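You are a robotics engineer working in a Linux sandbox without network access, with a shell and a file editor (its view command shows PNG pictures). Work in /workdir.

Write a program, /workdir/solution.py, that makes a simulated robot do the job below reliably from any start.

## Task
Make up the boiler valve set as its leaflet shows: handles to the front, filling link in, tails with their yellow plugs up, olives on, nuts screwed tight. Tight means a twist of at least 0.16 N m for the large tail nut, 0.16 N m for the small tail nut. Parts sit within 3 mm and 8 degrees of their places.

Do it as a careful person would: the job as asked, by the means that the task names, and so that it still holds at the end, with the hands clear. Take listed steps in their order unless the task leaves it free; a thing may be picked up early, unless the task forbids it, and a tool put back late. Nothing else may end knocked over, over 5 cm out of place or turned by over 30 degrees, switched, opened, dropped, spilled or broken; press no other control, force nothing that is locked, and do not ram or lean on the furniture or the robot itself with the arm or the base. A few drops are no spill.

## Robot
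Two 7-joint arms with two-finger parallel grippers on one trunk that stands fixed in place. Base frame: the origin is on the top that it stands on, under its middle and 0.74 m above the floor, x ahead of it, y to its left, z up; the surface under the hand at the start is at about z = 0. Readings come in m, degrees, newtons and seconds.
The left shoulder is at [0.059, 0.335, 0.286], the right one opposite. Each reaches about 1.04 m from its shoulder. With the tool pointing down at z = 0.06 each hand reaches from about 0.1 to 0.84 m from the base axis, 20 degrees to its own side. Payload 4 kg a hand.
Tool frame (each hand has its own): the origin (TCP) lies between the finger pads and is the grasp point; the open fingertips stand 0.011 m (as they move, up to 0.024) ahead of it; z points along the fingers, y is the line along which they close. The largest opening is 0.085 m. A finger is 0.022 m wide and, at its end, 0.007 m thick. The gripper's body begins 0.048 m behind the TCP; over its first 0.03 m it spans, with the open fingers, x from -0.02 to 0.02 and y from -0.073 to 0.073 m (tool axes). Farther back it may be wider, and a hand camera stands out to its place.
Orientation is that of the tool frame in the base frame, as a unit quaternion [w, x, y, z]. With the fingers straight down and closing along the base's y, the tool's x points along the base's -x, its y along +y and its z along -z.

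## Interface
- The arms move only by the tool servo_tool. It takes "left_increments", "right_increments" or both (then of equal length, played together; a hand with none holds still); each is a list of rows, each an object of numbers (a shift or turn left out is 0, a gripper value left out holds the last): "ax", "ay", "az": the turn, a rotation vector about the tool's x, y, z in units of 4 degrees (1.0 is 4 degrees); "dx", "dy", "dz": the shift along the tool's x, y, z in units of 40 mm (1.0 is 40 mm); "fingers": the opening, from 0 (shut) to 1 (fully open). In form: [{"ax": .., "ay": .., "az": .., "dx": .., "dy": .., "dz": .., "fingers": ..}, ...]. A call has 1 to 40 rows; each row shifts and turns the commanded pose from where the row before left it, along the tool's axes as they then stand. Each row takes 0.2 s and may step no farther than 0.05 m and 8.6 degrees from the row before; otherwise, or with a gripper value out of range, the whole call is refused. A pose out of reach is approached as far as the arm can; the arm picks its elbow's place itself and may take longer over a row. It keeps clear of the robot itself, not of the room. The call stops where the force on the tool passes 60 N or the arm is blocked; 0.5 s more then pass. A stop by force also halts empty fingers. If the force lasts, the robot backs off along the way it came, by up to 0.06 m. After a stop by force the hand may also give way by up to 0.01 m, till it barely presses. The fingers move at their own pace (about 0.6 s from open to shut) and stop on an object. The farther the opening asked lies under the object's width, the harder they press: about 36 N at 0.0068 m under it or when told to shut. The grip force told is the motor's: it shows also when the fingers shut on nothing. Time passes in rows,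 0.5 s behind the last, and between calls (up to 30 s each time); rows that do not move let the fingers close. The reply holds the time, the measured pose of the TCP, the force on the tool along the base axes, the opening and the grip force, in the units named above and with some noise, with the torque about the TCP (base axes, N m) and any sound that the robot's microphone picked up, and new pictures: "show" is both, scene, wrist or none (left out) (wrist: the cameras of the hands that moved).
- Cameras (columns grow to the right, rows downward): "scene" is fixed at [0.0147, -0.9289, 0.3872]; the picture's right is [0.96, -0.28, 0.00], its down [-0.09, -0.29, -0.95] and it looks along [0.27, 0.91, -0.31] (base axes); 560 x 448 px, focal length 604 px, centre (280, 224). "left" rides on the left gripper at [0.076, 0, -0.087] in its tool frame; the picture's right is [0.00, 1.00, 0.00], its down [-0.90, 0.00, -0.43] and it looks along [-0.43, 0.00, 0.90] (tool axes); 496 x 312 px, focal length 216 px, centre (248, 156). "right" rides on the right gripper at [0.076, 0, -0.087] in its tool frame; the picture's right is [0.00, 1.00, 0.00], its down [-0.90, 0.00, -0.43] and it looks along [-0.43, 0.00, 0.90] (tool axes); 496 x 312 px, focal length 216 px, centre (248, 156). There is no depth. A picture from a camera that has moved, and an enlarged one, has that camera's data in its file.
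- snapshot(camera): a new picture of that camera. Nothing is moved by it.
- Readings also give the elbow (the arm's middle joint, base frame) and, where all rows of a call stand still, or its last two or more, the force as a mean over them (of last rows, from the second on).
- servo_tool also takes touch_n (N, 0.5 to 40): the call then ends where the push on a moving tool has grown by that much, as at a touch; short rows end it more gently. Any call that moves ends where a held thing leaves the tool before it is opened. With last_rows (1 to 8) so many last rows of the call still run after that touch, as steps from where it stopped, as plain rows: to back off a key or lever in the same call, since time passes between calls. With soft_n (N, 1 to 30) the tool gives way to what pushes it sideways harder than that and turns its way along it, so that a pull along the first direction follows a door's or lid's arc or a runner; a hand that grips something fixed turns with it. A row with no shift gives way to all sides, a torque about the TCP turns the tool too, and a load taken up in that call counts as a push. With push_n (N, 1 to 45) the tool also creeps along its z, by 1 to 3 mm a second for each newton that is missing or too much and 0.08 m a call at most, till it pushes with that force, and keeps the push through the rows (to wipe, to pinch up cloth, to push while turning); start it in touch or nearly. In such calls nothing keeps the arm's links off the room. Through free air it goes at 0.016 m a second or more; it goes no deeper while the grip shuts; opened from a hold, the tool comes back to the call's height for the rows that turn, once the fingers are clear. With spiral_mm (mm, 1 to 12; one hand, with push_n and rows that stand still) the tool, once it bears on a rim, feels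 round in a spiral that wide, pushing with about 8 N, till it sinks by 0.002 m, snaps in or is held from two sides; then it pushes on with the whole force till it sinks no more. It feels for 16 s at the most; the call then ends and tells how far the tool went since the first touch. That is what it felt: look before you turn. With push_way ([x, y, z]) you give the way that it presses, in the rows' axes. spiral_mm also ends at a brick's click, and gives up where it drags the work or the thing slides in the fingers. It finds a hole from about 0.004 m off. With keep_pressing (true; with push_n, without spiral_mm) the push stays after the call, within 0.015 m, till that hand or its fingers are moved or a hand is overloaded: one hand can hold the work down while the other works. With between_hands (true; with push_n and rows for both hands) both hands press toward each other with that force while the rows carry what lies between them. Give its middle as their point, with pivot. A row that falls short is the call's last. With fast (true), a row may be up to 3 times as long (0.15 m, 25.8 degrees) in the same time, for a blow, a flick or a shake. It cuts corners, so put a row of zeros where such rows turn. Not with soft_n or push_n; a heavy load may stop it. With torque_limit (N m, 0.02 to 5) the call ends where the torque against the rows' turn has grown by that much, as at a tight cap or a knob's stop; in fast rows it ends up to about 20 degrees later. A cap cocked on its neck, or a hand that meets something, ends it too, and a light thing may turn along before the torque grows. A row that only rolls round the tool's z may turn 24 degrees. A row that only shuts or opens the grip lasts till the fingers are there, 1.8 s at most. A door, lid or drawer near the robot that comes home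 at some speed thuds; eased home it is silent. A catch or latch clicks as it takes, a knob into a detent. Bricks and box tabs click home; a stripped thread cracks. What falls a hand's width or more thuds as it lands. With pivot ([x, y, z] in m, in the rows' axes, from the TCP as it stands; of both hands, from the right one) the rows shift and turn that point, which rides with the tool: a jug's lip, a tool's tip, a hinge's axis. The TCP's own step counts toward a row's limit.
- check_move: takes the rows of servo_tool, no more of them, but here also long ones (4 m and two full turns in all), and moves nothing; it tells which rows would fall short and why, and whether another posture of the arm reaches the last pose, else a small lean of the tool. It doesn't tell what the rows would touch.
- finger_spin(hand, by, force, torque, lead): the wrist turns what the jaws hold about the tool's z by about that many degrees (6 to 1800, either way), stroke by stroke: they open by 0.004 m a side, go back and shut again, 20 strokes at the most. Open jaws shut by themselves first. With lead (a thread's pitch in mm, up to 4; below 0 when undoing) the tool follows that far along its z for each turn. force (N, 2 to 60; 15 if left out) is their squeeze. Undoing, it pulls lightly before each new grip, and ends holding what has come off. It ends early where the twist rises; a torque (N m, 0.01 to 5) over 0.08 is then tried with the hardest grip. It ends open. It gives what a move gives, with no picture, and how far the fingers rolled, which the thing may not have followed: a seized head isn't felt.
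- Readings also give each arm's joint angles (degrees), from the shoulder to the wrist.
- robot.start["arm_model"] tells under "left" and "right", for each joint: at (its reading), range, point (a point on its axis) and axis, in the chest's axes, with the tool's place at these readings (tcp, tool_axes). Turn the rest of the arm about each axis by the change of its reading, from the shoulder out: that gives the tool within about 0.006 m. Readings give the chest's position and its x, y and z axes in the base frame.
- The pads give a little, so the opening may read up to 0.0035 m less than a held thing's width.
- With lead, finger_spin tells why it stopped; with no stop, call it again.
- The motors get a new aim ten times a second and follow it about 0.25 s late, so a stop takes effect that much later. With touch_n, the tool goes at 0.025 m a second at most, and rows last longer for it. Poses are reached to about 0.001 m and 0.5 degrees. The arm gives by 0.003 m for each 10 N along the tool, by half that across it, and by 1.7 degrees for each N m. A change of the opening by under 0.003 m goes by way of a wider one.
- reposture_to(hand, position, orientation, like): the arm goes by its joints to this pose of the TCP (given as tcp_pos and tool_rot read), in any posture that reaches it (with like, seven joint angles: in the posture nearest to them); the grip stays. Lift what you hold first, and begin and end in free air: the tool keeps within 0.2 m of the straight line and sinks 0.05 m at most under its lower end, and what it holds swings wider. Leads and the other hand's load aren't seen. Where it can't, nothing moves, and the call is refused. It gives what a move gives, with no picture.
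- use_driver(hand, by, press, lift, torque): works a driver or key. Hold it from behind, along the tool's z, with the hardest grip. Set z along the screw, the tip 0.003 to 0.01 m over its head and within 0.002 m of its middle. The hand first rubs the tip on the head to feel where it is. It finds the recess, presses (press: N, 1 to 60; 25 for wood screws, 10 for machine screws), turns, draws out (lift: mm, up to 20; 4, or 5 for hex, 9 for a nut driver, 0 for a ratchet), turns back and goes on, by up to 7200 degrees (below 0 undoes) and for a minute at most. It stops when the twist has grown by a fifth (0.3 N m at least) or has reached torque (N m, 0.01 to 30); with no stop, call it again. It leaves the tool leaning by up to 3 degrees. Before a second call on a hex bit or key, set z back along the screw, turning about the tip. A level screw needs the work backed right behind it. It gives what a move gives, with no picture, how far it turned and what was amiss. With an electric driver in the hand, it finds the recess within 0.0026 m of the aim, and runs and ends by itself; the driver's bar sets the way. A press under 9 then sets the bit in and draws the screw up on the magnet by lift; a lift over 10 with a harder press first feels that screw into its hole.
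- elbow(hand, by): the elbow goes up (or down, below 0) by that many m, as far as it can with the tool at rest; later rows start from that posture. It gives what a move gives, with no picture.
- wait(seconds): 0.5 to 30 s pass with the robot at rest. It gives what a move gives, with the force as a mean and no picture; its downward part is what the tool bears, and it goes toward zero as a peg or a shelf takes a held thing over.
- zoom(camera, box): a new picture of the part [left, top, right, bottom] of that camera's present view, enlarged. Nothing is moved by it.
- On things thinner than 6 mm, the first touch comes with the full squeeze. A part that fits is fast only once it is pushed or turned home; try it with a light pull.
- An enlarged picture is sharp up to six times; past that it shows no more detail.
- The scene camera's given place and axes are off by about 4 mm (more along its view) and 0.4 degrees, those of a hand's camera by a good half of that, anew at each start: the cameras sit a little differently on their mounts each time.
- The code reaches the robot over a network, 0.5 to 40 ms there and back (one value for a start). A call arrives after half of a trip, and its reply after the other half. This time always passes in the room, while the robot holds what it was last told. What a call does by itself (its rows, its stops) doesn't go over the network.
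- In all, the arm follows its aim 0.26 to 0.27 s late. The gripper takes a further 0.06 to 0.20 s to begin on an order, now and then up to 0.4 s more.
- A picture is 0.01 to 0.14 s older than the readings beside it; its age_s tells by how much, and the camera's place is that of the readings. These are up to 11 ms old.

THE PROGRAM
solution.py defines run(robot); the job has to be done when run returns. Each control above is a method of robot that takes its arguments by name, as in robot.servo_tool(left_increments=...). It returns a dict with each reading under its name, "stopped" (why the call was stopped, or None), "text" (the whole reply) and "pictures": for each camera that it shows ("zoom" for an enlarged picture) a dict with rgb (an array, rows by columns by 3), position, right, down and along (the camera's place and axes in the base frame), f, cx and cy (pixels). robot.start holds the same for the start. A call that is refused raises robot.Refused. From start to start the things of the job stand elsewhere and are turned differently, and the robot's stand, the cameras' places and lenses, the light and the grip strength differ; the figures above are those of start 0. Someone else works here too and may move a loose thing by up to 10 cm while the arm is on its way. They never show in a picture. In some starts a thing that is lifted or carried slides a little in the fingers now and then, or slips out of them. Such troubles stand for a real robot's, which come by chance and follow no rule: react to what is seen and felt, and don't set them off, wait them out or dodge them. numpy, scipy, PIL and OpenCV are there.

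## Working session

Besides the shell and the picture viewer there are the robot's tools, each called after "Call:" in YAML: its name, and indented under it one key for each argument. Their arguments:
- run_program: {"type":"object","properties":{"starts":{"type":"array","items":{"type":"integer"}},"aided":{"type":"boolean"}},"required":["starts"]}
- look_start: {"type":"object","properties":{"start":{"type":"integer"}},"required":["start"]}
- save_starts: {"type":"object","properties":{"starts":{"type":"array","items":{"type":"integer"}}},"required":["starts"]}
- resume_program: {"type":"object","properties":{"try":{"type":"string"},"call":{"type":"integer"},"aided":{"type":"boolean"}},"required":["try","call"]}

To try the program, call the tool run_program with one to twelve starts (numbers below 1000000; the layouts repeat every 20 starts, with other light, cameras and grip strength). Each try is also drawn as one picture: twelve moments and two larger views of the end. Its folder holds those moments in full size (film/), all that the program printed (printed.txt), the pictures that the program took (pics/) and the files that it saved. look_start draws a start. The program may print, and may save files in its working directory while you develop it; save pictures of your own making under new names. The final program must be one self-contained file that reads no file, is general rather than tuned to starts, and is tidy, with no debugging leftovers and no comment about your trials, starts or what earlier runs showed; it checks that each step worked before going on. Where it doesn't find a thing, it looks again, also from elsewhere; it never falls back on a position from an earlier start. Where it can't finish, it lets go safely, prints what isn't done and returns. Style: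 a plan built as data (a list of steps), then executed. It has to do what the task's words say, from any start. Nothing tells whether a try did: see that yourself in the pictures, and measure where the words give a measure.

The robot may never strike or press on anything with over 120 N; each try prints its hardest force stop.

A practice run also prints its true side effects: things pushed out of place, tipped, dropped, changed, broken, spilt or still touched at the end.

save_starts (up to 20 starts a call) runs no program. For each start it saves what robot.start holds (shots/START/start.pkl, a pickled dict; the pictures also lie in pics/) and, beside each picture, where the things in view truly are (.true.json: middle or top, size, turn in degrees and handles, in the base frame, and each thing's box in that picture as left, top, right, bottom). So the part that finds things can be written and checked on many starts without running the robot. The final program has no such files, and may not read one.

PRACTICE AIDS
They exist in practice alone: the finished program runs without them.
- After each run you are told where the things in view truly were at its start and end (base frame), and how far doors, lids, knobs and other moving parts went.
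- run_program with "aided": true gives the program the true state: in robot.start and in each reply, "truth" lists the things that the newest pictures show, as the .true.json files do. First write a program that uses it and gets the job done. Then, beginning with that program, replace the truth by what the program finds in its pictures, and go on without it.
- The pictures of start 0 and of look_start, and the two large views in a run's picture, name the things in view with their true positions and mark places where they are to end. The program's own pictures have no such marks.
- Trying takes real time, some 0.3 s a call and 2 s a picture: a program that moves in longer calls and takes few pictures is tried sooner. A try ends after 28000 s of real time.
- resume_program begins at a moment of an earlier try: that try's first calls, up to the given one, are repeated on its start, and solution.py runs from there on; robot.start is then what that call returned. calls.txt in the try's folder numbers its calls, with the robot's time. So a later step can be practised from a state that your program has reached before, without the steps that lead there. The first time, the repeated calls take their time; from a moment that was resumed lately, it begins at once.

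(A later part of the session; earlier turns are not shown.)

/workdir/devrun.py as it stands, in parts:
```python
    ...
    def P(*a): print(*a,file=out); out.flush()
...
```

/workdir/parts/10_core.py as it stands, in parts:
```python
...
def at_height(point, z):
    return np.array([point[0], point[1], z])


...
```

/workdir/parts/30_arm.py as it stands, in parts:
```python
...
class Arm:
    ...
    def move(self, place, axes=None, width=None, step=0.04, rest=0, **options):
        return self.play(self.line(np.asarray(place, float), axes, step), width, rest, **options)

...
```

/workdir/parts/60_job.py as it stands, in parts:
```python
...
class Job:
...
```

```bash
cd /workdir; cat solution.py; ls; wc -l parts/*.py main.py; cat stressplan.py
```

```text
import sys; sys.path.insert(0,'/workdir')
from stress import run
__pycache__
ba.py
ba2.py
ba3.py
build.py
cal0.pkl
chk.py
d2.sh
dbg.sh
dev.py
devrun.py
drop.py
dropplan.py
droptest.py
ds.py
e1.py
e2.py
e3.py
e4.py
e5.py
ed.py
exp.py
hist.py
lg.sh
main.py
mk.py
mont.py
odd.py
odd2.py
parts
pics
post.py
rec.py
resume1.py
runs
sh.py
shots
slips.py
slips2.py
solution.py
start0
stress.py
stressplan.py
t1.py
t10.py
t11.py
t12.py
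t13.py
t14.py
t15.py
t16.py
t17.py
t18.py
t19.py
t2.py
t20.py
t21.py
t22.py
t23.py
t24.py
t25.py
t26.py
t27.py
t28.py
t29.py
t3.py
t30.py
t4.py
t5.py
t6.py
t7.py
t8.py
t9.py
tmp
two.py
    75 parts/10_core.py
   191 parts/20_view.py
   195 parts/30_arm.py
    79 parts/40_jig.py
   201 parts/50_parts.py
   284 parts/55_strays.py
   738 parts/60_job.py
  1763 main.py
  3526 total
LIMIT=1550; ODD=0.35; CAP=420; SHOVE=0.04; SWAP={}
def counts(n):
    return [dict(link=3,tail=4,olive=3),dict(tail=5,olive=3,nut=2),dict(link=2,olive=5,nut=3),dict(valve=3,link=2,tail=3,olive=2)][n%4]
```

```bash
cd /workdir; cat stress.py; cat parts/60_job.py
```

```text
"""dev: the whole job; the last part of each stage is dropped several times on its way"""
from devrun import *
import re
class Enough(Exception): pass
class Cap(Exception): pass
def run(robot):
    n=int(re.search(r'start(\d+)',os.getcwd()).group(1)); rng=np.random.default_rng(n)
    from stressplan import counts, LIMIT, ODD, CAP, SHOVE, SWAP
    left=dict(counts(n)); robot=instrument(robot); t0=time.time()
    P=main.PLAN; victims={}
    for fam in left:
        idx=[i for i,s in enumerate(P) if s.part.family==fam]; k=int(rng.choice(idx)); s=P.pop(k); P.insert(idx[-1],s); victims[fam]=s
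    carry,out,dbg,sight=main.Job.carry,main.Job.carry_out,main.Job.debug,main.Job.sight_target
    def state(part):
        return [(np.round(np.array(t['centre'])*1000).astype(int).tolist(),t['tilt']) for t in robot.truth if t['name']==part_name(part)]
    notes=[]; cur={}
    def debug(self,tag,arm,part,hold,extra=None):
        dbg(self,tag,arm,part,hold,extra)
        if tag in('strays','rescue','sag','confirm'): robot.P('      truth',state(part))
        if tag=='rescue' and cur: cur['r']+=1
        if tag=='strays' and cur and 'tilt' not in cur:
            s=[x for x in state(part) if x[0][2]<75]
            if s: cur['tilt']=max(x[1] for x in s)
        if robot.n>LIMIT: raise Enough()
        if cur and robot.n-cur['n']>CAP and tag in('strays','examined','trouble') and not self.hold: raise Cap()
    def close(res):
        if cur: notes.append(f"{cur['tag']}@{cur['n']}+{robot.n-cur['n']}/t{cur.get('tilt','-')}/r{cur['r']}{res}"); cur.clear()
    def sight_target(self,arm,step):
        p=step.part; close('')
        if victims.get(p.family) is step and left[p.family]>0:
            left[p.family]-=1
            clear=0.14 if p.tall else max(0.115,*(h for h,_ in self.tops))+0.012
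            yaw=self.jig.yaw+90*(p.family=='nut')
            place,axes=self.pose_over(at_height(self.target(step)[0]-heading(yaw)*0.04,clear),0,yaw)
            lift=arm.line(at_height(arm.aim[0],place[2]),step=0.02); across=arm.line(place,axes,start=lift[-1])
            odd=rng.random()<ODD; early=rng.random()<0.5
            poses=lift[:rng.integers(1,len(lift)+1)] if early else lift+across[:1+int(rng.uniform(0,0.85)*len(across))]
            arm.play(poses)
            if odd:
                arm.move(arm.aim[0]+UP*0.02)
                tilt=rng.uniform(8,25) if p.length>0.03 else rng.uniform(20,45)
                arm.move(arm.aim[0],arm.aim[1]@turn((1,0,0) if p.family=='link' else (0,1,0),-tilt if p.tall else tilt))
            arm.play([(arm.aim[0]+UP*0.005,arm.aim[1])],p.width+0.005,rest=3); arm.move(arm.aim[0]+UP*0.02); arm.fingers(0)
            tag=''.join(w[0] for w in p.name.split())+('o' if odd else 'p')+('L' if early else 'X')
            robot.P('DROP',robot.n,p.name,tag,np.round(arm.tcp*1000)); cur.update(tag=tag,n=robot.n,r=0)
            raise Trouble('dropped')
        if rng.random()<SHOVE:
            d=heading(rng.uniform(0,360))*rng.uniform(0.03,0.1); self.jig=Jig(self.jig.middle+d,self.jig.yaw+rng.uniform(-12,12)); robot.P('SHOVE',robot.n,np.round(d*1000)); notes.append('shove')
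        return sight(self,arm,step)
    dead=set(); passes={}
    def carry_out(self,step,thorough,other):
        if step.station in dead or (step.part is LINK and 3 in dead): return True
        if SWAP.get(n)==step and not thorough: thorough=other=True
        try: ok=out(self,step,thorough,other); passes[step]=passes.get(step,0)+1
        except Cap:
            ok=False; passes[step]=4; close('!CAP')
            for a in (self.left,self.right): self.recover(a,step.part)
        if not ok and passes[step]==4:
            close('!FAIL'); notes.append('DEAD:'+step.part.family); robot.P('DEAD',step)
            if step.part.tall: dead.add(step.station)
            return True
        return ok
    main.Job.debug=debug; main.print=robot.P
    if left:
        main.Job.sight_target=sight_target; main.Job.carry_out=carry_out; main.ATTEMPTS=10
        main.Job.tighten=lambda self,arm,part,top,yaw: arm.move(at_height(top,0.205),step=0.02)
    try: main.run(robot)
    except Exception as e:
        close('?'); print('EXC',robot.n,repr(e)[:200]); robot.P(traceback.format_exc())
    print(*notes,'calls',robot.n,'real %.0f'%(time.time()-t0),'cpu %.0f'%time.process_time())


# ---------------------------------------------------------------- the job

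@dataclass(frozen=True)
class Step:
    part: Part
    station: int

    def __str__(self):
        return f"{self.part.name} at place {self.station + 1}"


VALVES = (valve("large", "red"), valve("small", "red"), valve("small", "blue"), valve("large", "blue"))
SIZES = ("large", "small", "small", "large")
PLAN = ([Step(part, station) for station, part in enumerate(VALVES)] + [Step(LINK, 2)]
        + [Step(make(size), station) for make in (tail, olive, nut) for station, size in enumerate(SIZES)])

# The rounds in which a stage's steps are tried: whether the search is thorough, and whether the hands change roles.
ROUNDS = ((False, False), (True, False), (True, True), (True, False))
ATTEMPTS = 8
PALM = 0.0481
RUN_DOWN, NUT_TIGHT_TOP = 1380, 0.1132
TORQUES = (0.25, 0.25, 0.22, 0.22, 0.2, 0.2)
LOOK_POINT = np.array([0.03, 0.0, 0.062])
LOOKOUTS = ((0.34, 0.24), (0.26, 0.33), (0.34, 0.42))
CALIBRATION_POSES = ((180, 0.13, -0.02), (90, 0.17, -0.01), (0, 0.13, -0.02), (0, 0.2, 0.04), (-80, 0.17, -0.01))
NUDGES = np.array([(0, 0, 0), (-1.5, 0, 0), (1.5, 0, 0), (0, 1.2, 0), (0, -1.2, 0), (-3, 0, 0), (3, 0, 0)]) * MM
# How much narrower than a part the fingers may close on it, and how far the hand may lean to stand it on the table.
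SLACK = {"valve": 0.007, "link": 0.0035, "tail": 0.0035, "olive": 0.0015, "nut": 0.0035}
LEANS = {"valve": (-55, 55), "link": (-40, 55), "tail": (-55, 55), "olive": (-28, 46), "nut": (-28, 46)}
# Boxes (x, y from the jig; half sizes; height) that cover the wall, the leaning leaflet and the crate.
SURROUNDINGS = ((0.6, 0, 0.2, 2, 2), (0.29, -0.04, 0.12, 0.25, 0.07), (0.305, -0.04, 0.1, 0.25, 0.14),
                (0.32, -0.04, 0.08, 0.25, 0.21), (0.34, -0.04, 0.065, 0.25, 0.27), (0.15, -0.77, 0.25, 0.285, 0.062))


@dataclass
class Grip:
    """Where the TCP goes to take a part, the tool's axes, and how wide the part is there."""
    place: np.ndarray
    axes: np.ndarray
    width: float

    @property
    def opening(self):
        """Wide enough for a hexagon's corners too."""
        return min(1.16 * self.width + 0.01, FULL_OPENING)

    def trespass(self, ground):
        """How far the open fingers would stand within a board's edge or the like."""
        corners = [(x, way * (self.opening / 2 + thickness), fingertip(self.opening) - back)
                   for x, way, (thickness, back) in product((-0.011, 0.011), (-1, 1), FINGER_OUTSIDE)]
        corners = self.place + corners @ self.axes.T
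        corners = corners[corners[:, 2] < SUPPORTS[-1] + MM]
        return max(0, MM - ground.gap(corners).min()) if ground and len(corners) else 0

    def unlike(self, other):
        """About how far the fingers stand from where they do in the other grip."""
        fingers = np.linalg.norm(self.axes[:, 2] - other.axes[:, 2])
        closing = np.linalg.norm(np.cross(self.axes[:, 1], other.axes[:, 1]))
        return np.linalg.norm(self.place - other.place) + 0.04 * fingers + 0.03 * closing


@dataclass
class Hold:
    """A held part with its top and axes in the tool's frame."""
    part: Part
    place: np.ndarray
    axes: np.ndarray

    def balls(self):
        radius = 0.03 if self.part.handle else self.part.width / 2
        depths = self.part.length / 2 + max(self.part.length / 2 - radius, 0) * np.linspace(-1, 1, 5)
        return np.c_[self.place - depths[:, None] * self.axes[:, 2], np.full(5, radius)]


def grip_at(tips, axes, floor, width):
    """The grip that brings the fingertips here. Where they would touch the floor, their lower corners come nearer."""
    slope = axes[2, 0]
    lowest = floor + FINGER_WIDTH / 2 * abs(slope) + MM
    if abs(slope) > 0.15:
        tips = tips + axes[:, 0] * np.clip(max(lowest - tips[2], 0) / slope, -0.006, 0.006)
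    return Grip(at_height(tips, max(tips[2], lowest)) - axes[:, 2] * fingertip(width), axes, width)


def standing_pitch(axis):
    """The pitch at which the hand holds a part upright whose axis lies this way in the tool's frame."""
    return float(np.degrees(np.arctan2(axis[0], -axis[2])))


def fallen_grips(part, seen, axes):
    """The grips that a hand with these axes has on a part in any pose, the one nearest to its top first."""
    axis, fingers = seen.axes[:, 2], axes[:, 2]
    if part is LINK:
        depth, width = (COLLARS_DEPTH, COLLARS_WIDTH) if abs(axes[:, 1] @ seen.axes[:, 1]) > 0.7 else (0, part.width)
        return [grip_at(seen.top - axis * depth + fingers * 0.008, axes, max(seen.top[2] - 0.0095, 0), width)]
    floor = max(Shape(part).lowest(seen.top, axis), 0) + 0.5 * MM
    if not part.tall:
        return [grip_at(seen.top - axis * 0.55 * part.length + fingers * 0.004, axes, floor, part.width)]
    along, back = axis @ fingers, FINGER_WIDTH / 2 * abs(axis @ axes[:, 0])
    return [grip_at(seen.top - axis * (cover + 0.007 * along - back) + fingers * 0.007, axes, floor, width)
            for cover, width in part.grips[:0 if along > 0.5 else 1 if along < -0.5 else None]]


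def fits_fingers(part, opening):
    """Whether fingers at this opening can be holding the part."""
    return opening > part.width - SLACK[part.family]


class Job:
    def __init__(self, robot):
        shared = {"reply": robot.start}
        self.left, self.right = Arm(robot, "left", shared), Arm(robot, "right", shared)
        self.jig = self.origin = None
        self.tops = [(JIG_TOP, circle(radius - 0.3 * MM)) for radius in HOLE_RADII]
        self.hold = None
        self.surveys, self.benches, self.stood = {}, {}, {}
        self.taken, self.failed, self.in_doubt = [], [], set()
        self.falls = {step.part: [] for step in PLAN}

    def debug(self, *what):
        pass

    # getting about

    def park(self, arm):
        place = np.array([0.40, 0.55 * arm.way, 0.32])
        if apart(arm.tcp, place) > 0.01:
            arm.cross(place, down(0), FULL_OPENING / 2)

    def take_turn(self, arm):
        self.park(self.left if arm is self.right else self.right)

    def picture_from(self, arm, x, y):
        arm.cross(arm.lookout(x, y), down(0, 15), None if self.hold else FULL_OPENING)
        return arm.picture()

    def find_jig(self, arm):
        for x, y in ((0.3, 0.0), (0.36, 0.1), (0.36, -0.1), (0.24, 0.0)):
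            jig = spot_jig(self.picture_from(arm, x, y), self.tops)
            if jig is not None:
                self.jig = jig
                return
        raise Trouble("the jig is not to be seen")

    def get_ready(self, arm):
        """Finds the jig, and how this hand's camera sits, from views of the jig's holes."""
        self.take_turn(arm)
        for left in reversed(range(3)):
            try:
                if self.jig is None:
                    self.find_jig(arm)
                views = []
                for yaw, height, offset in CALIBRATION_POSES:
                    yaw *= -arm.way
                    go = arm.move if views else arm.cross
                    go(at_height(self.jig.middle + heading(yaw) * offset, height), down(yaw), FULL_OPENING)
                    views.append(arm.picture())
                arm.mount, self.jig = calibrate(views, self.jig)
                self.origin = self.jig.middle if self.origin is None else self.origin
                return
            except Trouble:
                self.jig = None
                if not left:
                    raise

    def room(self, place, axes, width, load=None):
        """The least gap that the hand and its load keep from the surroundings, the jig and what stands in it."""
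        balls = np.vstack([hand_balls(width)] + ([load.balls()] if load else []))
        middles, radii = place + balls[:, :3] @ axes.T, balls[:, 3]
        boxes = [(self.origin[0] + x, self.origin[1] + y, *size) for x, y, *size in SURROUNDINGS]
        for station, (height, _) in enumerate(self.tops):
            boxes += [(*self.jig.hole(station)[:2], *size)
                      for size in ((0.024, 0.04, JIG_TOP), (0.035, 0.018, min(height, PORT_TOP)), (0.012, 0.012, height))]
        boxes = np.array(boxes)[:, None]
        outside = np.dstack([np.abs(middles[:, :2] - boxes[..., :2]) - boxes[..., 2:4], middles[:, 2] - boxes[..., 4]])
        gaps = np.linalg.norm(np.maximum(outside, 0), axis=-1) - radii
        return min(gaps.min(), (middles[:, 2] - radii)[balls[:, 2] < -0.04].min())

    def carry(self, arm, place, axes, lowest):
        """Takes the held part over to the place, no higher than it takes to keep clear."""
        for height in np.arange(lowest, 0.31, 0.015):
            path = arm.line(at_height(place, height), axes, 0.015, start=(at_height(arm.aim[0], height), arm.aim[1]))
            if min(self.room(*pose, arm.width, self.hold) for pose in path) > -MM:
                break
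        self.debug("carry", arm, self.hold.part, None, (height - lowest) * 1000)
        arm.travel(place, axes, height)
        self.check_hold(arm)

    def bench(self, arm, near=None):
        """A bare patch of table behind the board on this arm's side; the last one, if the part to be moved is there."""
        if near is None or not self.on_bench(arm, near):
            wish = at_height(self.origin + (0.22, 0.37 * arm.way - 0.01, 0), 0.0)
            self.benches[arm] = Ground([self.picture_from(arm, *wish[:2])], wish, 0.18).clear_spot(wish)
        return self.benches[arm]

    def on_bench(self, arm, point):
        return arm in self.benches and apart(point, self.benches[arm]) < 0.065

    # finding

    def find(self, arm, part, thorough):
        """Place, yaw and grip of an upright part of this kind, from a close look. A fallen one is first stood up."""
        for _ in range(5):
            for seen, examined in self.likely(arm, part, thorough):
                failures = len(self.failures(seen.top))
                if seen.tilt < 10 and failures < (4 if examined else 2):
                    found = failures < 2 and self.look_closely(arm, part, seen) or examined and (seen.top, seen.yaw)
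                    grip = found and self.usual_grip(arm, part, *found, seen.ground)
                    if grip and not grip.trespass(seen.ground):
                        return *found, grip
                if examined and failures < 6 and self.rescue(arm, part, seen):
                    break
            else:
                raise Missing(f"the {part.name} is not to be seen" + " standing on its board" * (not thorough))
        raise Trouble(f"the {part.name} does not stand up")

    def failures(self, top):
        return [grip for place, grip in self.failed if np.linalg.norm(place - top) < 0.01]

    def best_grip(self, options, top, least_room, ground=None):
        """Of grips with their costs, the cheapest that has room and is unlike those that have failed at this place.
< truncated lines 293-533 >
...idth / 2)
        options = []
        for yaw in arm.yaw + np.arange(-180, 180, 15):
            axes = down(yaw, pitch)
            place = middle - axes @ (self.hold.place - axis * part.length / 2)
            rest = Sighting(place + axes @ self.hold.place, axes @ self.hold.axes, 1.0)
            cost = abs(wrap(yaw - arm.yaw)) / 10 + 3 * max(0, 10 - self.room(place, axes, arm.width + 0.02, self.hold) / MM)
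            if not all(arm.reaches(point, yaw, pitch) for point in (place, at_height(place, 0.22))):
                cost += 5000
            elif rest.tilt > 45:
                cost += self.rescue_grip(arm, part, rest)[0]
            options.append((cost, place, axes, rest))
        return min(options, key=lambda option: option[0])[1:]

    def measure_sag(self, arm):
        """Sees how far a long part that is held aslant has swung and slid in the fingers, and notes its new pose."""
        part, (tcp, tool) = self.hold.part, arm.pose()
        middle = tcp + tool @ (self.hold.place - self.hold.axes[:, 2] * part.length / 2)
        swings, slides = np.array(list(product(np.arange(-45, 46, 1.5), np.arange(-4, 18)))).T
        turns, pivot = from_rotvec(swings[:, None] * (0, 1, 0)), np.array([0, 0, fingertip(part.width) - 0.008])
        axes = turns @ self.hold.axes
        places = pivot + turns @ (self.hold.place - pivot) - slides[:, None] * MM * axes[:, :, 2]
        scores = Shape(part).likeness([arm.close_up(middle, 0.06)], middle, 0.7 * MM)(tcp + places @ tool.T, tool @ axes)
        best = np.argmax(scores - 0.002 * np.abs(swings))
        self.debug("sag", arm, part, self.hold, (swings[best], slides[best], round(scores[best], 2)))
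        self.hold = Hold(part, places[best], axes[best])

    def set_down(self, arm, bench):
        part = self.hold.part
        place, axes, rest = self.pose_on(arm, bench)
        self.carry(arm, place + UP * (0.05 if part.handle and rest.tilt > 45 else 0.025), axes, part.waiting + part.length + 0.03)
        if part.tall and rest.tilt < 45 and standing_pitch(self.hold.axes[:, 2]) < -15:
            self.measure_sag(arm)
            place, axes, rest = self.pose_on(arm, bench)
            arm.move(place + UP * 0.025, axes)
        arm.move(place - UP * 0.008, step=0.003, touch_n=3)
        self.debug("set down", arm, part, self.hold, (round(standing_pitch(self.hold.axes[:, 2])), round(bearing(axes[:, 0])), (arm.tcp - place) * 1000))
        self.hold = None
        if rest.tilt < 30:
            self.stood[part] = Sighting(at_height(bench, part.length), turn(UP, rest.yaw), 1.0)
        self.note_fall(part, bench)
        width = arm.width
        arm.play([], width + 0.004, rest=3)
        arm.fingers(width + 0.02)
        self.withdraw(arm)

    def withdraw(self, arm):
        """Draws the fingers back from what is between them, and takes the hand up."""
        arm.move(arm.aim[0] - arm.aim[1][:, 2] * 0.045, step=0.015)
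        arm.move(at_height(arm.aim[0], max(arm.aim[0][2], 0.22)), step=0.025)

    def let_go(self, arm, part):
        """After trouble: sets a part that is still held down on the bench, and takes the hand up."""
        arm.aim, self.surveys = arm.pose(), {}
        arm.play([], rest=3)
        if self.hold and fits_fingers(part, arm.width):
            if not arm.move(arm.aim[0] + UP * max(0.0, 0.225 - arm.aim[0][2]), step=0.005, touch_n=15):
                self.check_hold(arm)
                self.set_down(arm, self.bench(arm))
        if self.hold:
            self.hold = None
            self.note_fall(part, arm.tcp)
        if arm.tcp[2] < 0.215:
            if arm.reading("gripper_force") > 8:
                arm.fingers(arm.width + 0.01)
            self.withdraw(arm)

    # fitting

    def target(self, step):
        """The middle of the opening or the top that takes this step's part, and its outline."""
        if step.part.family == "link":
            middle = (self.jig.hole(2) + self.jig.hole(3)) / 2 + heading(self.jig.yaw) * PORT_BEHIND
            return at_height(middle, PORT_TOP), joined(rings(*PORT_RIM).moved((0, y, 0)) for y in (-0.033, 0.033))
        height, outline = self.tops[step.station]
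        return at_height(self.jig.hole(step.station), height), outline

    def pose_over(self, point, gap, yaw):
        """The hand's pose that holds the part upright with its foot this far above the point."""
        axes = turn(UP, yaw) @ self.hold.axes.T
        return point + UP * (self.hold.part.length + gap) - axes @ self.hold.place, axes

    def sight_target(self, arm, step):
        """Brings the part near its place and looks at that closely. Gives the place and the yaw for the part."""
        part = step.part
        clear = 0.14 if part.tall else max(0.115, *(height for height, _ in self.tops)) + 0.012
        for again in (False, True):
            if again:
                self.find_jig(arm)
            point, outline = self.target(step)
            yaw = self.jig.yaw + 90 * (part.family == "nut")
            place, axes = self.pose_over(at_height(point - heading(yaw) * 0.04, clear), 0, yaw)
            self.carry(arm, place, axes, place[2])
            view = arm.close_up(point, 0.05 if part.family == "link" else 0.025)
            point, seen_yaw, score = match_level([view], outline, point, 0.006, self.jig.yaw, 4 * (part.family == "link"))
            self.debug("target", arm, part, self.hold, (point * 1000, seen_yaw, score))
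            if score > 0.4:
                yaw = seen_yaw if part.family == "link" else yaw
                arm.move(*self.pose_over(at_height(point, clear), 0, yaw))
                return point, yaw
        raise Trouble(f"the place for the {part.name} is not to be seen")

    def fit(self, arm, step):
        """Lowers the held part into its place; where it meets the rim, tries again a little to one side."""
        part = step.part
        point, yaw = self.sight_target(arm, step)
        depth = point[2] + part.length - part.fitted
        on_tail = part.family in ("olive", "nut")
        for nudge in NUDGES:
            self.check_hold(arm)
            if not self.measure_slide(arm) and on_tail and nudge.any():
                raise Trouble(f"the {part.name} sits askew in the fingers")
            arm.move(*self.pose_over(point, 0.014, yaw), step=0.01)
            hover, axes = self.pose_over(point + turn(UP, yaw) @ nudge, 0.005, yaw)
            arm.move(hover + UP * MM, step=0.004)
            arm.settle(hover, axes, 0.4 * MM)
            self.debug("hover", arm, part, self.hold)
            for force in (5, 8, 12):
                poses = [arm.aim]
                if part.family == "olive" and force == 5:
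                    poses += arm.line(arm.aim[0] - UP * 0.016, step=1.2 * MM)
                poses += arm.line(at_height(arm.aim[0], hover[2] - depth - 0.008), step=0.003, start=poses[-1])
                arm.play(poses[1:], touch_n=force)
                self.check_hold(arm)
                sunk = hover[2] - 0.005 - arm.tcp[2]
                self.debug("down", arm, part, None, (depth - sunk) * 1000)
                if sunk < 0.004 or depth - sunk < (0.009 if on_tail else 0.002):
                    break
            if depth - sunk < (0.012 if on_tail else 0.004):
                self.hold = None
                arm.fingers(part.width + 0.008)
                return point, yaw
            arm.move(at_height(arm.aim[0], hover[2] + 0.006), step=0.005, touch_n=15)
        raise Trouble(f"the {part.name} does not go home")

    def is_seated(self, arm, step, point):
        """Whether a look from above shows the valve, link or tail standing home over this point."""
        part = step.part
        top = at_height(point, part.fitted)
        axes = down(self.jig.yaw + 90 * (part.family == "link"))
        place = top - axes @ LOOK_POINT
        arm.move(at_height(arm.aim[0], max(arm.aim[0][2], place[2])), step=0.02)
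        arm.travel(place, axes, arm.aim[0][2], part.width + 0.02)
        found = recognise(arm.close_up(top, 0.045), part, top, self.jig.yaw, 0.008)
        self.debug("seated", arm, part, None, found and ((found[0] - top) * 1000, found[1] - self.jig.yaw))
        return bool(found) and apart(found[0], top) < (0.005 if part.family == "tail" else 0.002) and (
            abs(wrap(found[1] - self.jig.yaw)) < 7)

    def feels(self, arm, part, point):
        """Whether the fingers, going down astride the tail under this point, feel the olive or nut round its foot."""
        height, axes = (0.1055, down(self.jig.yaw, -28)) if part.family == "olive" else (0.111, down(self.jig.yaw))
        grip = at_height(point, height) - axes[:, 2] * fingertip(part.width)
        arm.travel(at_height(grip, max(arm.aim[0][2], 0.145)), axes, 0.145)
        arm.move(grip, step=0.005, touch_n=5)
        felt = fits_fingers(part, arm.fingers(0))
        self.debug("felt", arm, part, None, felt)
        if felt and part.family == "nut":
            arm.play(arm.rolling(arm.yaw - 35, 5), rest=1, torque_limit=TORQUES[0])
        arm.fingers(part.width + 0.008)
        arm.move(at_height(arm.aim[0], 0.205), step=0.02)
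        return felt

    def found_in_place(self, arm, step):
        """After trouble at the jig: the place and yaw of the step's part if it is there after all, else None."""
        part = step.part
        point, outline = self.target(step)
        if part.family not in ("olive", "nut"):
            axes = down(self.jig.yaw + 90 * (part.family == "link"))
            arm.cross(at_height(point, CROSSING), axes, part.width + 0.02)
            return (point, self.jig.yaw) if self.is_seated(arm, step, point) else None
        arm.cross(point + UP * 0.055, down(self.jig.yaw), part.width + 0.01)
        point, _, score = match_level([arm.close_up(point, 0.025)], outline, point, 0.006)
        if score < 0.4:
            self.find_jig(arm)
            raise Trouble(f"the place for the {part.name} is not to be seen")
        return (point, arm.yaw) if self.feels(arm, part, point) else None

    def tighten(self, arm, part, top, yaw):
        """Screws the nut down stroke by stroke, with the tail between the fingers, and then slowly up to the torque."""
        opening, turned, met, torques = part.width + 0.006, 0.0, False, list(TORQUES)
        while torques:
            slow = met or turned > RUN_DOWN - 30
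            start = self.jig.yaw + 10 - 90 * arm.way if slow else arm.outward(top) + 120
            start += wrap(yaw - start, 60)
            high = top - UP * (PALM - 0.028)
            arm.play(arm.line(high, down(yaw), step=0.015), opening)
            arm.play(arm.rolling(start) + arm.line(top - UP * (PALM - 0.005), start=(high, down(start)), step=0.012))
            arm.settle(top - UP * (PALM - 0.002), down(start), 0.6 * MM)
            arm.move(at_height(arm.aim[0], arm.aim[0][2] + top[2] - PALM - 1.5 * MM * slow - arm.tcp[2]))
            arm.fingers(0)
            end = start - (100 if slow else min(240, RUN_DOWN - turned))
            stop = arm.play(arm.rolling(end, 3 if slow else 20), rest=1, torque_limit=torques.pop(0) if slow else TORQUES[0])
            met, on_nut, yaw = "torque" in (stop or ""), arm.width > part.width - 0.003, arm.yaw
            turned += start - yaw
            self.debug("stroke", arm, part, None, (round(turned), (stop or "")[:70]))
            arm.fingers(opening)
            if slow and met and on_nut:
                break
        else:
            raise Trouble(f"the {part.name} does not come tight")
        arm.move(at_height(top, 0.205), step=0.02)
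        point = at_height(top, NUT_TIGHT_TOP)
        place, _, score = match_level([arm.close_up(point, 0.025)], outline_of(part), point, 0.005)
        self.debug("tight", arm, part, None, ((place - point) * 1000, score))
        if score > 0.3 and apart(place, point) > 2 * MM:
            raise Trouble(f"the {part.name} binds before it is down")

    # the steps

    def attempt(self, arm, step, thorough):
        part = step.part
        self.take_turn(arm)
        placed = self.found_in_place(arm, step) if step in self.in_doubt else None
        self.in_doubt.discard(step)
        if not placed:
            self.pick(arm, part, *self.find(arm, part, thorough))
            placed = self.fit(arm, step)
            if not (part.family == "nut" or (self.feels(arm, part, placed[0]) if part.family == "olive"
                                             else self.is_seated(arm, step, placed[0]))):
                self.note_fall(part, placed[0])
                raise Trouble(f"the {part.name} is not in its place")
        if part.family == "nut":
            self.tighten(arm, part, *placed)
        elif part.tall:
            self.tops[step.station] = (part.fitted, outline_of(part))

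    def carry_out(self, step, thorough, other_hand):
        """Does the step, and again as long as it fails and the part is to be had. True if it is done."""
        left_handed = step.part.family == "valve" or step.part is LINK and thorough
        arm = self.left if left_handed != other_hand else self.right
        self.failed = []
        for _ in range(ATTEMPTS if thorough else ATTEMPTS // 2):
            try:
                self.attempt(arm, step, thorough)
                return True
            except Trouble as trouble:
                print(f"{step}: {trouble}")
                self.debug("trouble", arm, step.part, None, trouble)
                if apart(arm.tcp, self.jig.hole(step.station)) < 0.08:
                    self.in_doubt.add(step)
                self.recover(arm, step.part)
                if isinstance(trouble, Missing):
                    break
        return False

    def recover(self, arm, part):
        for _ in range(3):
            try:
                return self.let_go(arm, part)
            except Trouble as trouble:
                print(f"while letting go: {trouble}")
                if arm.tcp[2] > 0.19:
                    arm.repose(arm.lookout(arm.tcp[0] + 0.1, arm.tcp[1]), down(0))


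def run(robot):
    """Works through the plan. Within one of the leaflet's stages, a step whose part has gone astray waits till last."""
    job = Job(robot)
    left_to_do = list(PLAN)
    try:
        for arm in (job.right, job.left):
            job.get_ready(arm)
        for family, stage in groupby(PLAN, key=lambda step: step.part.family):
            for manner, step in product(ROUNDS, stage):
                if step in left_to_do and job.carry_out(step, *manner):
                    left_to_do.remove(step)
            if any(step.part.family == family for step in left_to_do):
                break
    except Trouble as trouble:
        print(trouble)
    for arm in (job.left, job.right):
        try:
            job.park(arm)
        except Trouble as trouble:
            print(trouble)
    print("Not done: " + ", ".join(map(str, left_to_do)) if left_to_do else "The valve set is made up.")
```

```bash
cd /workdir; python3 - <<'E'
s=open('stress.py').read()
s=s.replace("if SWAP.get(n)==step and not thorough: thorough=other=True","if (step.part.family,step.station) in SWAP.get(n,()) and not thorough: thorough=other=True; robot.P('SWAP',robot.n,step); notes.append('swap:'+step.part.family)")
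s=s.replace("main.Job.tighten=lambda self,arm,part,top,yaw: arm.move(at_height(top,0.205),step=0.02)","tight=main.Job.tighten; main.Job.tighten=lambda self,arm,part,top,yaw: tight(self,arm,part,top,yaw) if arm is self.left else arm.move(at_height(top,0.205),step=0.02)")
open('stress.py','w').write(s)
open('stressplan.py','w').write('''LIMIT=1550; ODD=0.35; CAP=420; SHOVE=0.04
SWAP={88:[('nut',0)],89:[('tail',1),('valve',2)],91:[('olive',0),('nut',3)],92:[('tail',3),('nut',1)],94:[('valve',0),('olive',2)]}
def counts(n):
    return [dict(link=2,tail=3,olive=3),dict(tail=4,olive=2,nut=2),dict(link=2,olive=4,nut=3),dict(valve=3,link=2,tail=2,olive=1)][n%4]
''')
E
python3 build.py; sed -n 285,420p parts/60_job.py
```

```text
            if self.is_loose(part, seen.top) and all(apart(seen.top, gone) > 0.008 for gone in self.taken):
                yield seen
        self.surveys.pop(way, None)

    def note_fall(self, part, point):
        self.falls[part] = [point] + [fall for fall in self.falls[part] if apart(fall, point) > 0.05]
        self.surveys = {}

    def is_loose(self, part, point):
        """Whether such a part here would not be one of those already fitted."""
        return not 0.03 < point[2] < part.fitted + 0.008 or all(
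            apart(point, self.jig.hole(station)) > 0.04 for station, (height, _) in enumerate(self.tops) if height > part.fitted - 0.003)

    def is_credible(self, part, seen):
        """Whether the sighting is of a loose part that rests on something, and not of a letter on the jig's label."""
        ahead, beside = np.abs((seen.top - self.jig.middle) @ turn(UP, self.jig.yaw))[:2]
        on_label = part.family == "olive" and seen.tilt > 45 and 0.045 < ahead < 0.075 and beside < 0.06
        aloft = Shape(part).lowest(seen.top, seen.axes[:, 2]) > 0.04 and (ahead > 0.1 or beside > 0.19)
        return self.is_loose(part, seen.top) and not on_label and not aloft

    def inspect(self, arm, point, radius):
        """Enlarged pictures of the point from three sides."""
        views = []
        for dx, dy in ((-0.03, 0.14), (-0.18, 0.0), (-0.03, -0.14)):
            place = arm.lookout(point[0] + dx, point[1] + dy)
            arm.cross(place, down(0, np.clip(100 * place[0] - 22, 15, 26) if point[0] > place[0] else 0), FULL_OPENING)
            views.append(arm.close_up(point, radius))
        return views

    def strays(self, arm, part, point):
        """Parts of this kind near the point in whatever pose, each borne out by a second look."""
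        def wanted(place):
            return self.is_loose(part, place)

        views = self.inspect(arm, at_height(point, 0.03), 0.125)
        found = (link_sightings(views, point, wanted) if part is LINK else
                 tall_sightings(part, views, wanted) if part.tall else small_sightings(part, views, point, wanted))
        self.debug("strays", arm, part, None, (point * 1000, [(s.top * 1000, round(s.tilt), round(s.score, 2)) for s in found]))
        for seen in (seen for seen in found if self.is_credible(part, seen)):
            middle = seen.top - seen.axes[:, 2] * part.length / 2
            views = self.inspect(arm, middle, 0.06 if part.length > 0.03 else 0.02 + part.length / 2)
            seen = examine(part, views, seen) if part.length > 0.03 else identify(part, views, middle)
            self.debug("examined", arm, part, None, seen and (seen.top * 1000, round(seen.tilt), round(seen.score, 2)))
            if seen and seen.tilt < (20 if part is LINK else 10):
                height = min(upright_heights(part), key=lambda z: abs(z - seen.top[2]))
                seen.top[2] = height if abs(height - seen.top[2]) < 0.004 else seen.top[2]
                seen.axes = turn(UP, seen.yaw)
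            if seen and self.is_credible(part, seen):
                if Shape(part).lowest(seen.top, seen.axes[:, 2]) < 0.005:
                    spine = np.linspace(seen.top, seen.top - seen.axes[:, 2] * Shape(part).length, 12)
                    seen.ground = Ground(views, middle, 0.1, np.c_[spine, np.full(12, part.width / 2)])
                yield seen

    # handling

    def come_in(self, arm, part, top, grip, approach):
        """Goes to the grip from the approach, feeling its way. False if something stops the hand short of it."""
        self.failed.append((top, grip))
        blocked = arm.move(approach, step=0.01, touch_n=6) if np.linalg.norm(arm.aim[0] - approach) > MM else False
        if not (blocked or arm.move(grip.place + UP * MM, step=0.005, touch_n=6)):
            arm.settle(grip.place, grip.axes, 0.6 * MM)
        elif np.linalg.norm(arm.tcp - grip.place) < min(0.006, part.cover / 2):
            arm.move(arm.aim[0] + UP * MM)
        else:
            return False
        return True

    def take(self, arm, part, top, axes, grip):
        """Shuts the fingers on the part and eases it off its seat."""
        opening = arm.fingers(0)
        if not fits_fingers(part, opening) or opening > 1.2 * grip.width:
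            self.failed.append((top, grip))
            self.note_fall(part, top)
            raise Trouble(f"the fingers did not close on the {part.name}")
        self.failed.pop()
        self.taken.append(top)
        tcp, tool = arm.pose()
        self.hold = Hold(part, tool.T @ (top - tcp) * (1, 0, 1), tool.T @ axes)
        self.debug("gripped", arm, part, self.hold)
        if part.family == "olive":
            arm.move(arm.aim[0] + UP * 0.004, step=0.4 * MM)
        arm.move(arm.aim[0] + UP * 0.014, step=0.005, touch_n=6 if part.family == "valve" else 3.5)
        self.check_hold(arm)

    def check_hold(self, arm):
        if not fits_fingers(self.hold.part, arm.width):
            raise Trouble(f"the {self.hold.part.name} slipped out of the fingers")

    def pick(self, arm, part, place, yaw, grip):
        above = grip.place + UP * (part.cover + 0.006)
        opening = part.width + (0.02 if part.length > 0.03 else 0.012)
        if apart(arm.aim[0], above) > 0.06:
            arm.cross(above + UP * 0.04, grip.axes, opening)
        arm.travel(above, grip.axes, above[2], opening)
        yaw = yaw if part.family == "valve" else bearing(grip.axes[:, 0]) - 90 * (part is LINK)
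        if not self.come_in(arm, part, place, grip, above):
            raise Trouble(f"something is in the way of the {part.name}")
        self.take(arm, part, place, turn(UP, yaw), grip)

    def measure_slide(self, arm):
        """Sees how far the held part has slid down in the fingers and notes its new place. False if it is not seen."""
        part, (tcp, axes) = self.hold.part, arm.pose()
        least, most = -4, min(part.cover / MM, 28)
        top = tcp + axes @ self.hold.place - UP * (least + most) / 2 * MM
        view = arm.close_up(top, 0.045 if part.family == "link" else 0.025)
        best, score = match([view], outline_of(part), lambda rows: (top - rows * MM * UP, (axes @ self.hold.axes)[None]),
                            [(most - least) / 2])
        self.debug("slide", arm, part, None, (best[0] + (least + most) / 2, score))
        if score > 0.33:
            self.hold.place = axes.T @ (top - best[0] * MM * UP - tcp)
        return score > 0.33

    def rescue_grip(self, arm, part, seen):
        """The best grip on a fallen part, and its cost: it leans so as to turn the part upright, as far as that goes.
        The link is turned by its collars, on the bench alone; from elsewhere it is fetched by its middle."""
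        axis, on_bench = seen.axes[:, 2], self.on_bench(arm, seen.top)
        middle = seen.top - axis * Shape(part).length / 2
        hemmed_in = seen.ground and seen.ground.gap(middle) < 0.045
        shifts = np.outer((0, 0.0025, 0.005), seen.ground.way_out(middle)) if hemmed_in else [np.zeros(3)]
        if part is LINK:
            yaws = bearing(seen.axes[:, 1]) + np.arange(0, 360, 90 if seen.tilt > 45 and on_bench else 180)
        elif abs(axis[2]) > 0.95:
            yaws = seen.yaw + np.arange(0, 360, 15 if hemmed_in else 60 if part.family == "nut" else 30)
        else:
            yaws = bearing(axis), bearing(axis) + 180
        options = []
        for yaw, pitch in product(yaws, range(-28, 55, 2)):
            if not all(arm.reaches(point, yaw, pitch) for point in (seen.top, at_height(seen.top, CROSSING))):
                continue
            needed = standing_pitch(axis @ down(yaw, pitch))
            short = abs(needed - np.clip(needed, *LEANS[part.family]))
            for (rank, grip), shift in product(enumerate(fallen_grips(part, seen, down(yaw, pitch))), shifts):
                cost = (45 + 45 * on_bench + 10 * rank if short else needed ** 2 / 125) if part.tall else short
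                if part is LINK:
                    cost = 5 * short if grip.width == COLLARS_WIDTH else 150 + abs(pitch)
                elif part.family == "nut" and abs(axis[2]) > 0.95:
```

```bash
cd /workdir; sed -n 420,540p parts/60_job.py; cat mk.py
```

```text
                elif part.family == "nut" and abs(axis[2]) > 0.95:
                    cost += abs(wrap(yaw - seen.yaw, 60))
                cost += pitch ** 2 / 125 + abs(wrap(yaw - arm.outward(seen.top))) / 20 + 3 * np.linalg.norm(shift) / MM
                options.append((cost, Grip(grip.place + shift, grip.axes, grip.width)))
        return self.best_grip(options, seen.top, -0.02, seen.ground)

    def rescue(self, arm, part, seen):
        """Takes a fallen part to the bench and turns it upright there, or nearer to that; or first rakes it clear of an
        edge that is in the fingers' way. False if it is out of reach."""
        grip = self.rescue_grip(arm, part, seen)[1]
        if grip is None:
            self.note_fall(part, seen.top)
            return False
        bench = self.bench(arm, seen.top)
        approach = grip.place - grip.axes[:, 2] * 0.04
        arm.cross(at_height(approach, CROSSING), grip.axes, grip.opening)
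        self.debug("rescue", arm, part, None, (grip.place * 1000, round(bearing(grip.axes[:, 0])), round(np.degrees(np.arcsin(grip.axes[2, 0]))), grip.trespass(seen.ground) * 1000))
        if self.come_in(arm, part, seen.top, grip, approach):
            self.take(arm, part, seen.top, seen.axes, grip)
            self.set_down(arm, bench)
        elif seen.ground and grip.trespass(seen.ground) and np.linalg.norm(arm.tcp - grip.place) < 0.025:
            self.rake(arm, part, seen.ground.way_out(grip.place + grip.axes[:, 2] * 0.02))
        else:
            raise Trouble(f"something is in the way of the {part.name}")
        return True

    def rake(self, arm, part, way):
        """Draws the open fingers, which are astride the part, lightly over the edge that they rest on and away from it."""
        arm.move(arm.aim[0] + way * 0.028, step=0.002, push_n=2, push_way=(-UP @ arm.axes).tolist())
        arm.aim = arm.pose()
        self.debug("raked", arm, part, None, arm.tcp * 1000)
        self.note_fall(part, arm.tcp)
        self.withdraw(arm)

    def pose_on(self, arm, bench):
        """The hand's pose that has the held part on the bench as nearly upright as the hand can lean, and the part's pose
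        then. A long part stands or else lies flat; what lies is turned so that it can be raised with the next grip."""
        part, axis = self.hold.part, self.hold.axes[:, 2]
        needed = standing_pitch(axis if abs(axis[1]) < 0.7 else np.cross((0, 1, 0), self.hold.axes[:, 1] / self.hold.axes[0, 1]))
        pitch = np.clip(needed, *LEANS[part.family])
        if part.tall and abs(needed - pitch) > 4:
            pitch = needed - 90 * np.sign(needed)
        upright = abs(down(0, pitch)[2] @ axis)
        middle = at_height(bench, upright * part.length / 2 + np.sqrt(max(0, 1 - upright ** 2)) * part.width / 2)
        options = []
        for yaw in arm.yaw + np.arange(-180, 180, 15):
            axes = down(yaw, pitch)
            place = middle - axes @ (self.hold.place - axis * part.length / 2)
            rest = Sighting(place + axes @ self.hold.place, axes @ self.hold.axes, 1.0)
            cost = abs(wrap(yaw - arm.yaw)) / 10 + 3 * max(0, 10 - self.room(place, axes, arm.width + 0.02, self.hold) / MM)
            if not all(arm.reaches(point, yaw, pitch) for point in (place, at_height(place, 0.22))):
                cost += 5000
            elif rest.tilt > 45:
                cost += self.rescue_grip(arm, part, rest)[0]
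            options.append((cost, place, axes, rest))
        return min(options, key=lambda option: option[0])[1:]

    def measure_sag(self, arm):
        """Sees how far a long part that is held aslant has swung and slid in the fingers, and notes its new pose."""
        part, (tcp, tool) = self.hold.part, arm.pose()
        middle = tcp + tool @ (self.hold.place - self.hold.axes[:, 2] * part.length / 2)
        swings, slides = np.array(list(product(np.arange(-45, 46, 1.5), np.arange(-4, 18)))).T
        turns, pivot = from_rotvec(swings[:, None] * (0, 1, 0)), np.array([0, 0, fingertip(part.width) - 0.008])
        axes = turns @ self.hold.axes
        places = pivot + turns @ (self.hold.place - pivot) - slides[:, None] * MM * axes[:, :, 2]
        scores = Shape(part).likeness([arm.close_up(middle, 0.06)], middle, 0.7 * MM)(tcp + places @ tool.T, tool @ axes)
        best = np.argmax(scores - 0.002 * np.abs(swings))
        self.debug("sag", arm, part, self.hold, (swings[best], slides[best], round(scores[best], 2)))
        self.hold = Hold(part, places[best], axes[best])

    def set_down(self, arm, bench):
        part = self.hold.part
        place, axes, rest = self.pose_on(arm, bench)
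        self.carry(arm, place + UP * (0.05 if part.handle and rest.tilt > 45 else 0.025), axes, part.waiting + part.length + 0.03)
        if part.tall and rest.tilt < 45 and standing_pitch(self.hold.axes[:, 2]) < -15:
            self.measure_sag(arm)
            place, axes, rest = self.pose_on(arm, bench)
            arm.move(place + UP * 0.025, axes)
        arm.move(place - UP * 0.008, step=0.003, touch_n=3)
        self.debug("set down", arm, part, self.hold, (round(standing_pitch(self.hold.axes[:, 2])), round(bearing(axes[:, 0])), (arm.tcp - place) * 1000))
        self.hold = None
        if rest.tilt < 30:
            self.stood[part] = Sighting(at_height(bench, part.length), turn(UP, rest.yaw), 1.0)
        self.note_fall(part, bench)
        width = arm.width
        arm.play([], width + 0.004, rest=3)
        arm.fingers(width + 0.02)
        self.withdraw(arm)

    def withdraw(self, arm):
        """Draws the fingers back from what is between them, and takes the hand up."""
        arm.move(arm.aim[0] - arm.aim[1][:, 2] * 0.045, step=0.015)
        arm.move(at_height(arm.aim[0], max(arm.aim[0][2], 0.22)), step=0.025)

    def let_go(self, arm, part):
        """After trouble: sets a part that is still held down on the bench, and takes the hand up."""
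        arm.aim, self.surveys = arm.pose(), {}
        arm.play([], rest=3)
        if self.hold and fits_fingers(part, arm.width):
            if not arm.move(arm.aim[0] + UP * max(0.0, 0.225 - arm.aim[0][2]), step=0.005, touch_n=15):
                self.check_hold(arm)
                self.set_down(arm, self.bench(arm))
        if self.hold:
            self.hold = None
            self.note_fall(part, arm.tcp)
        if arm.tcp[2] < 0.215:
            if arm.reading("gripper_force") > 8:
                arm.fingers(arm.width + 0.01)
            self.withdraw(arm)

    # fitting

    def target(self, step):
        """The middle of the opening or the top that takes this step's part, and its outline."""
        if step.part.family == "link":
            middle = (self.jig.hole(2) + self.jig.hole(3)) / 2 + heading(self.jig.yaw) * PORT_BEHIND
            return at_height(middle, PORT_TOP), joined(rings(*PORT_RIM).moved((0, y, 0)) for y in (-0.033, 0.033))
        height, outline = self.tops[step.station]
        return at_height(self.jig.hole(step.station), height), outline

    def pose_over(self, point, gap, yaw):
"""mk.py log|final: writes solution.py from main.py"""
import sys,re
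s=open('/workdir/main.py').read()
if sys.argv[1]=='final':
    s=s.replace('''    def debug(self, *what):
        pass

''','')
    s=re.sub(r'\n *self\.debug\(.*','',s); assert 'debug' not in s
else:
    rec=open('/workdir/rec.py').read()
    s+='\n\nimport os, pickle, time\n'+rec[rec.index('class Rec'):rec.index('def keep')].replace('fill(robot.start)','robot.start')+'''
_run=run
def run(robot):
    np.set_printoptions(precision=2,suppress=True,linewidth=170)
    robot=Rec(robot); out=open('dbg.txt','w'); os.makedirs('v',exist_ok=True); t0=time.time()
    def wrapv(name):
        f=getattr(Arm,name)
        def g(self,*a,**k):
            v=f(self,*a,**k); d=dict(v.__dict__,truth=None,mount=self.mount); d['rgb']=v.rgb.astype(np.uint8)
            pickle.dump(d,open(f'v/{robot.n:04d}{self.side[0]}.pkl','wb')); return v
        setattr(Arm,name,g)
    wrapv('picture'); wrapv('close_up')
    def debug(self,tag,arm,part,hold,extra=None):
        print(f'#{robot.n} t{arm.shared["reply"]["time_s"]:.0f} {part.name} {tag} w{arm.width*1000:.1f} F{arm.reading("force")} {"" if extra is None else extra}',file=out,flush=True)
    Job.debug=debug
    _run(robot); print('calls',robot.n,'real %.0f'%(time.time()-t0))
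'''
open('/workdir/solution.py','w').write(s)
```

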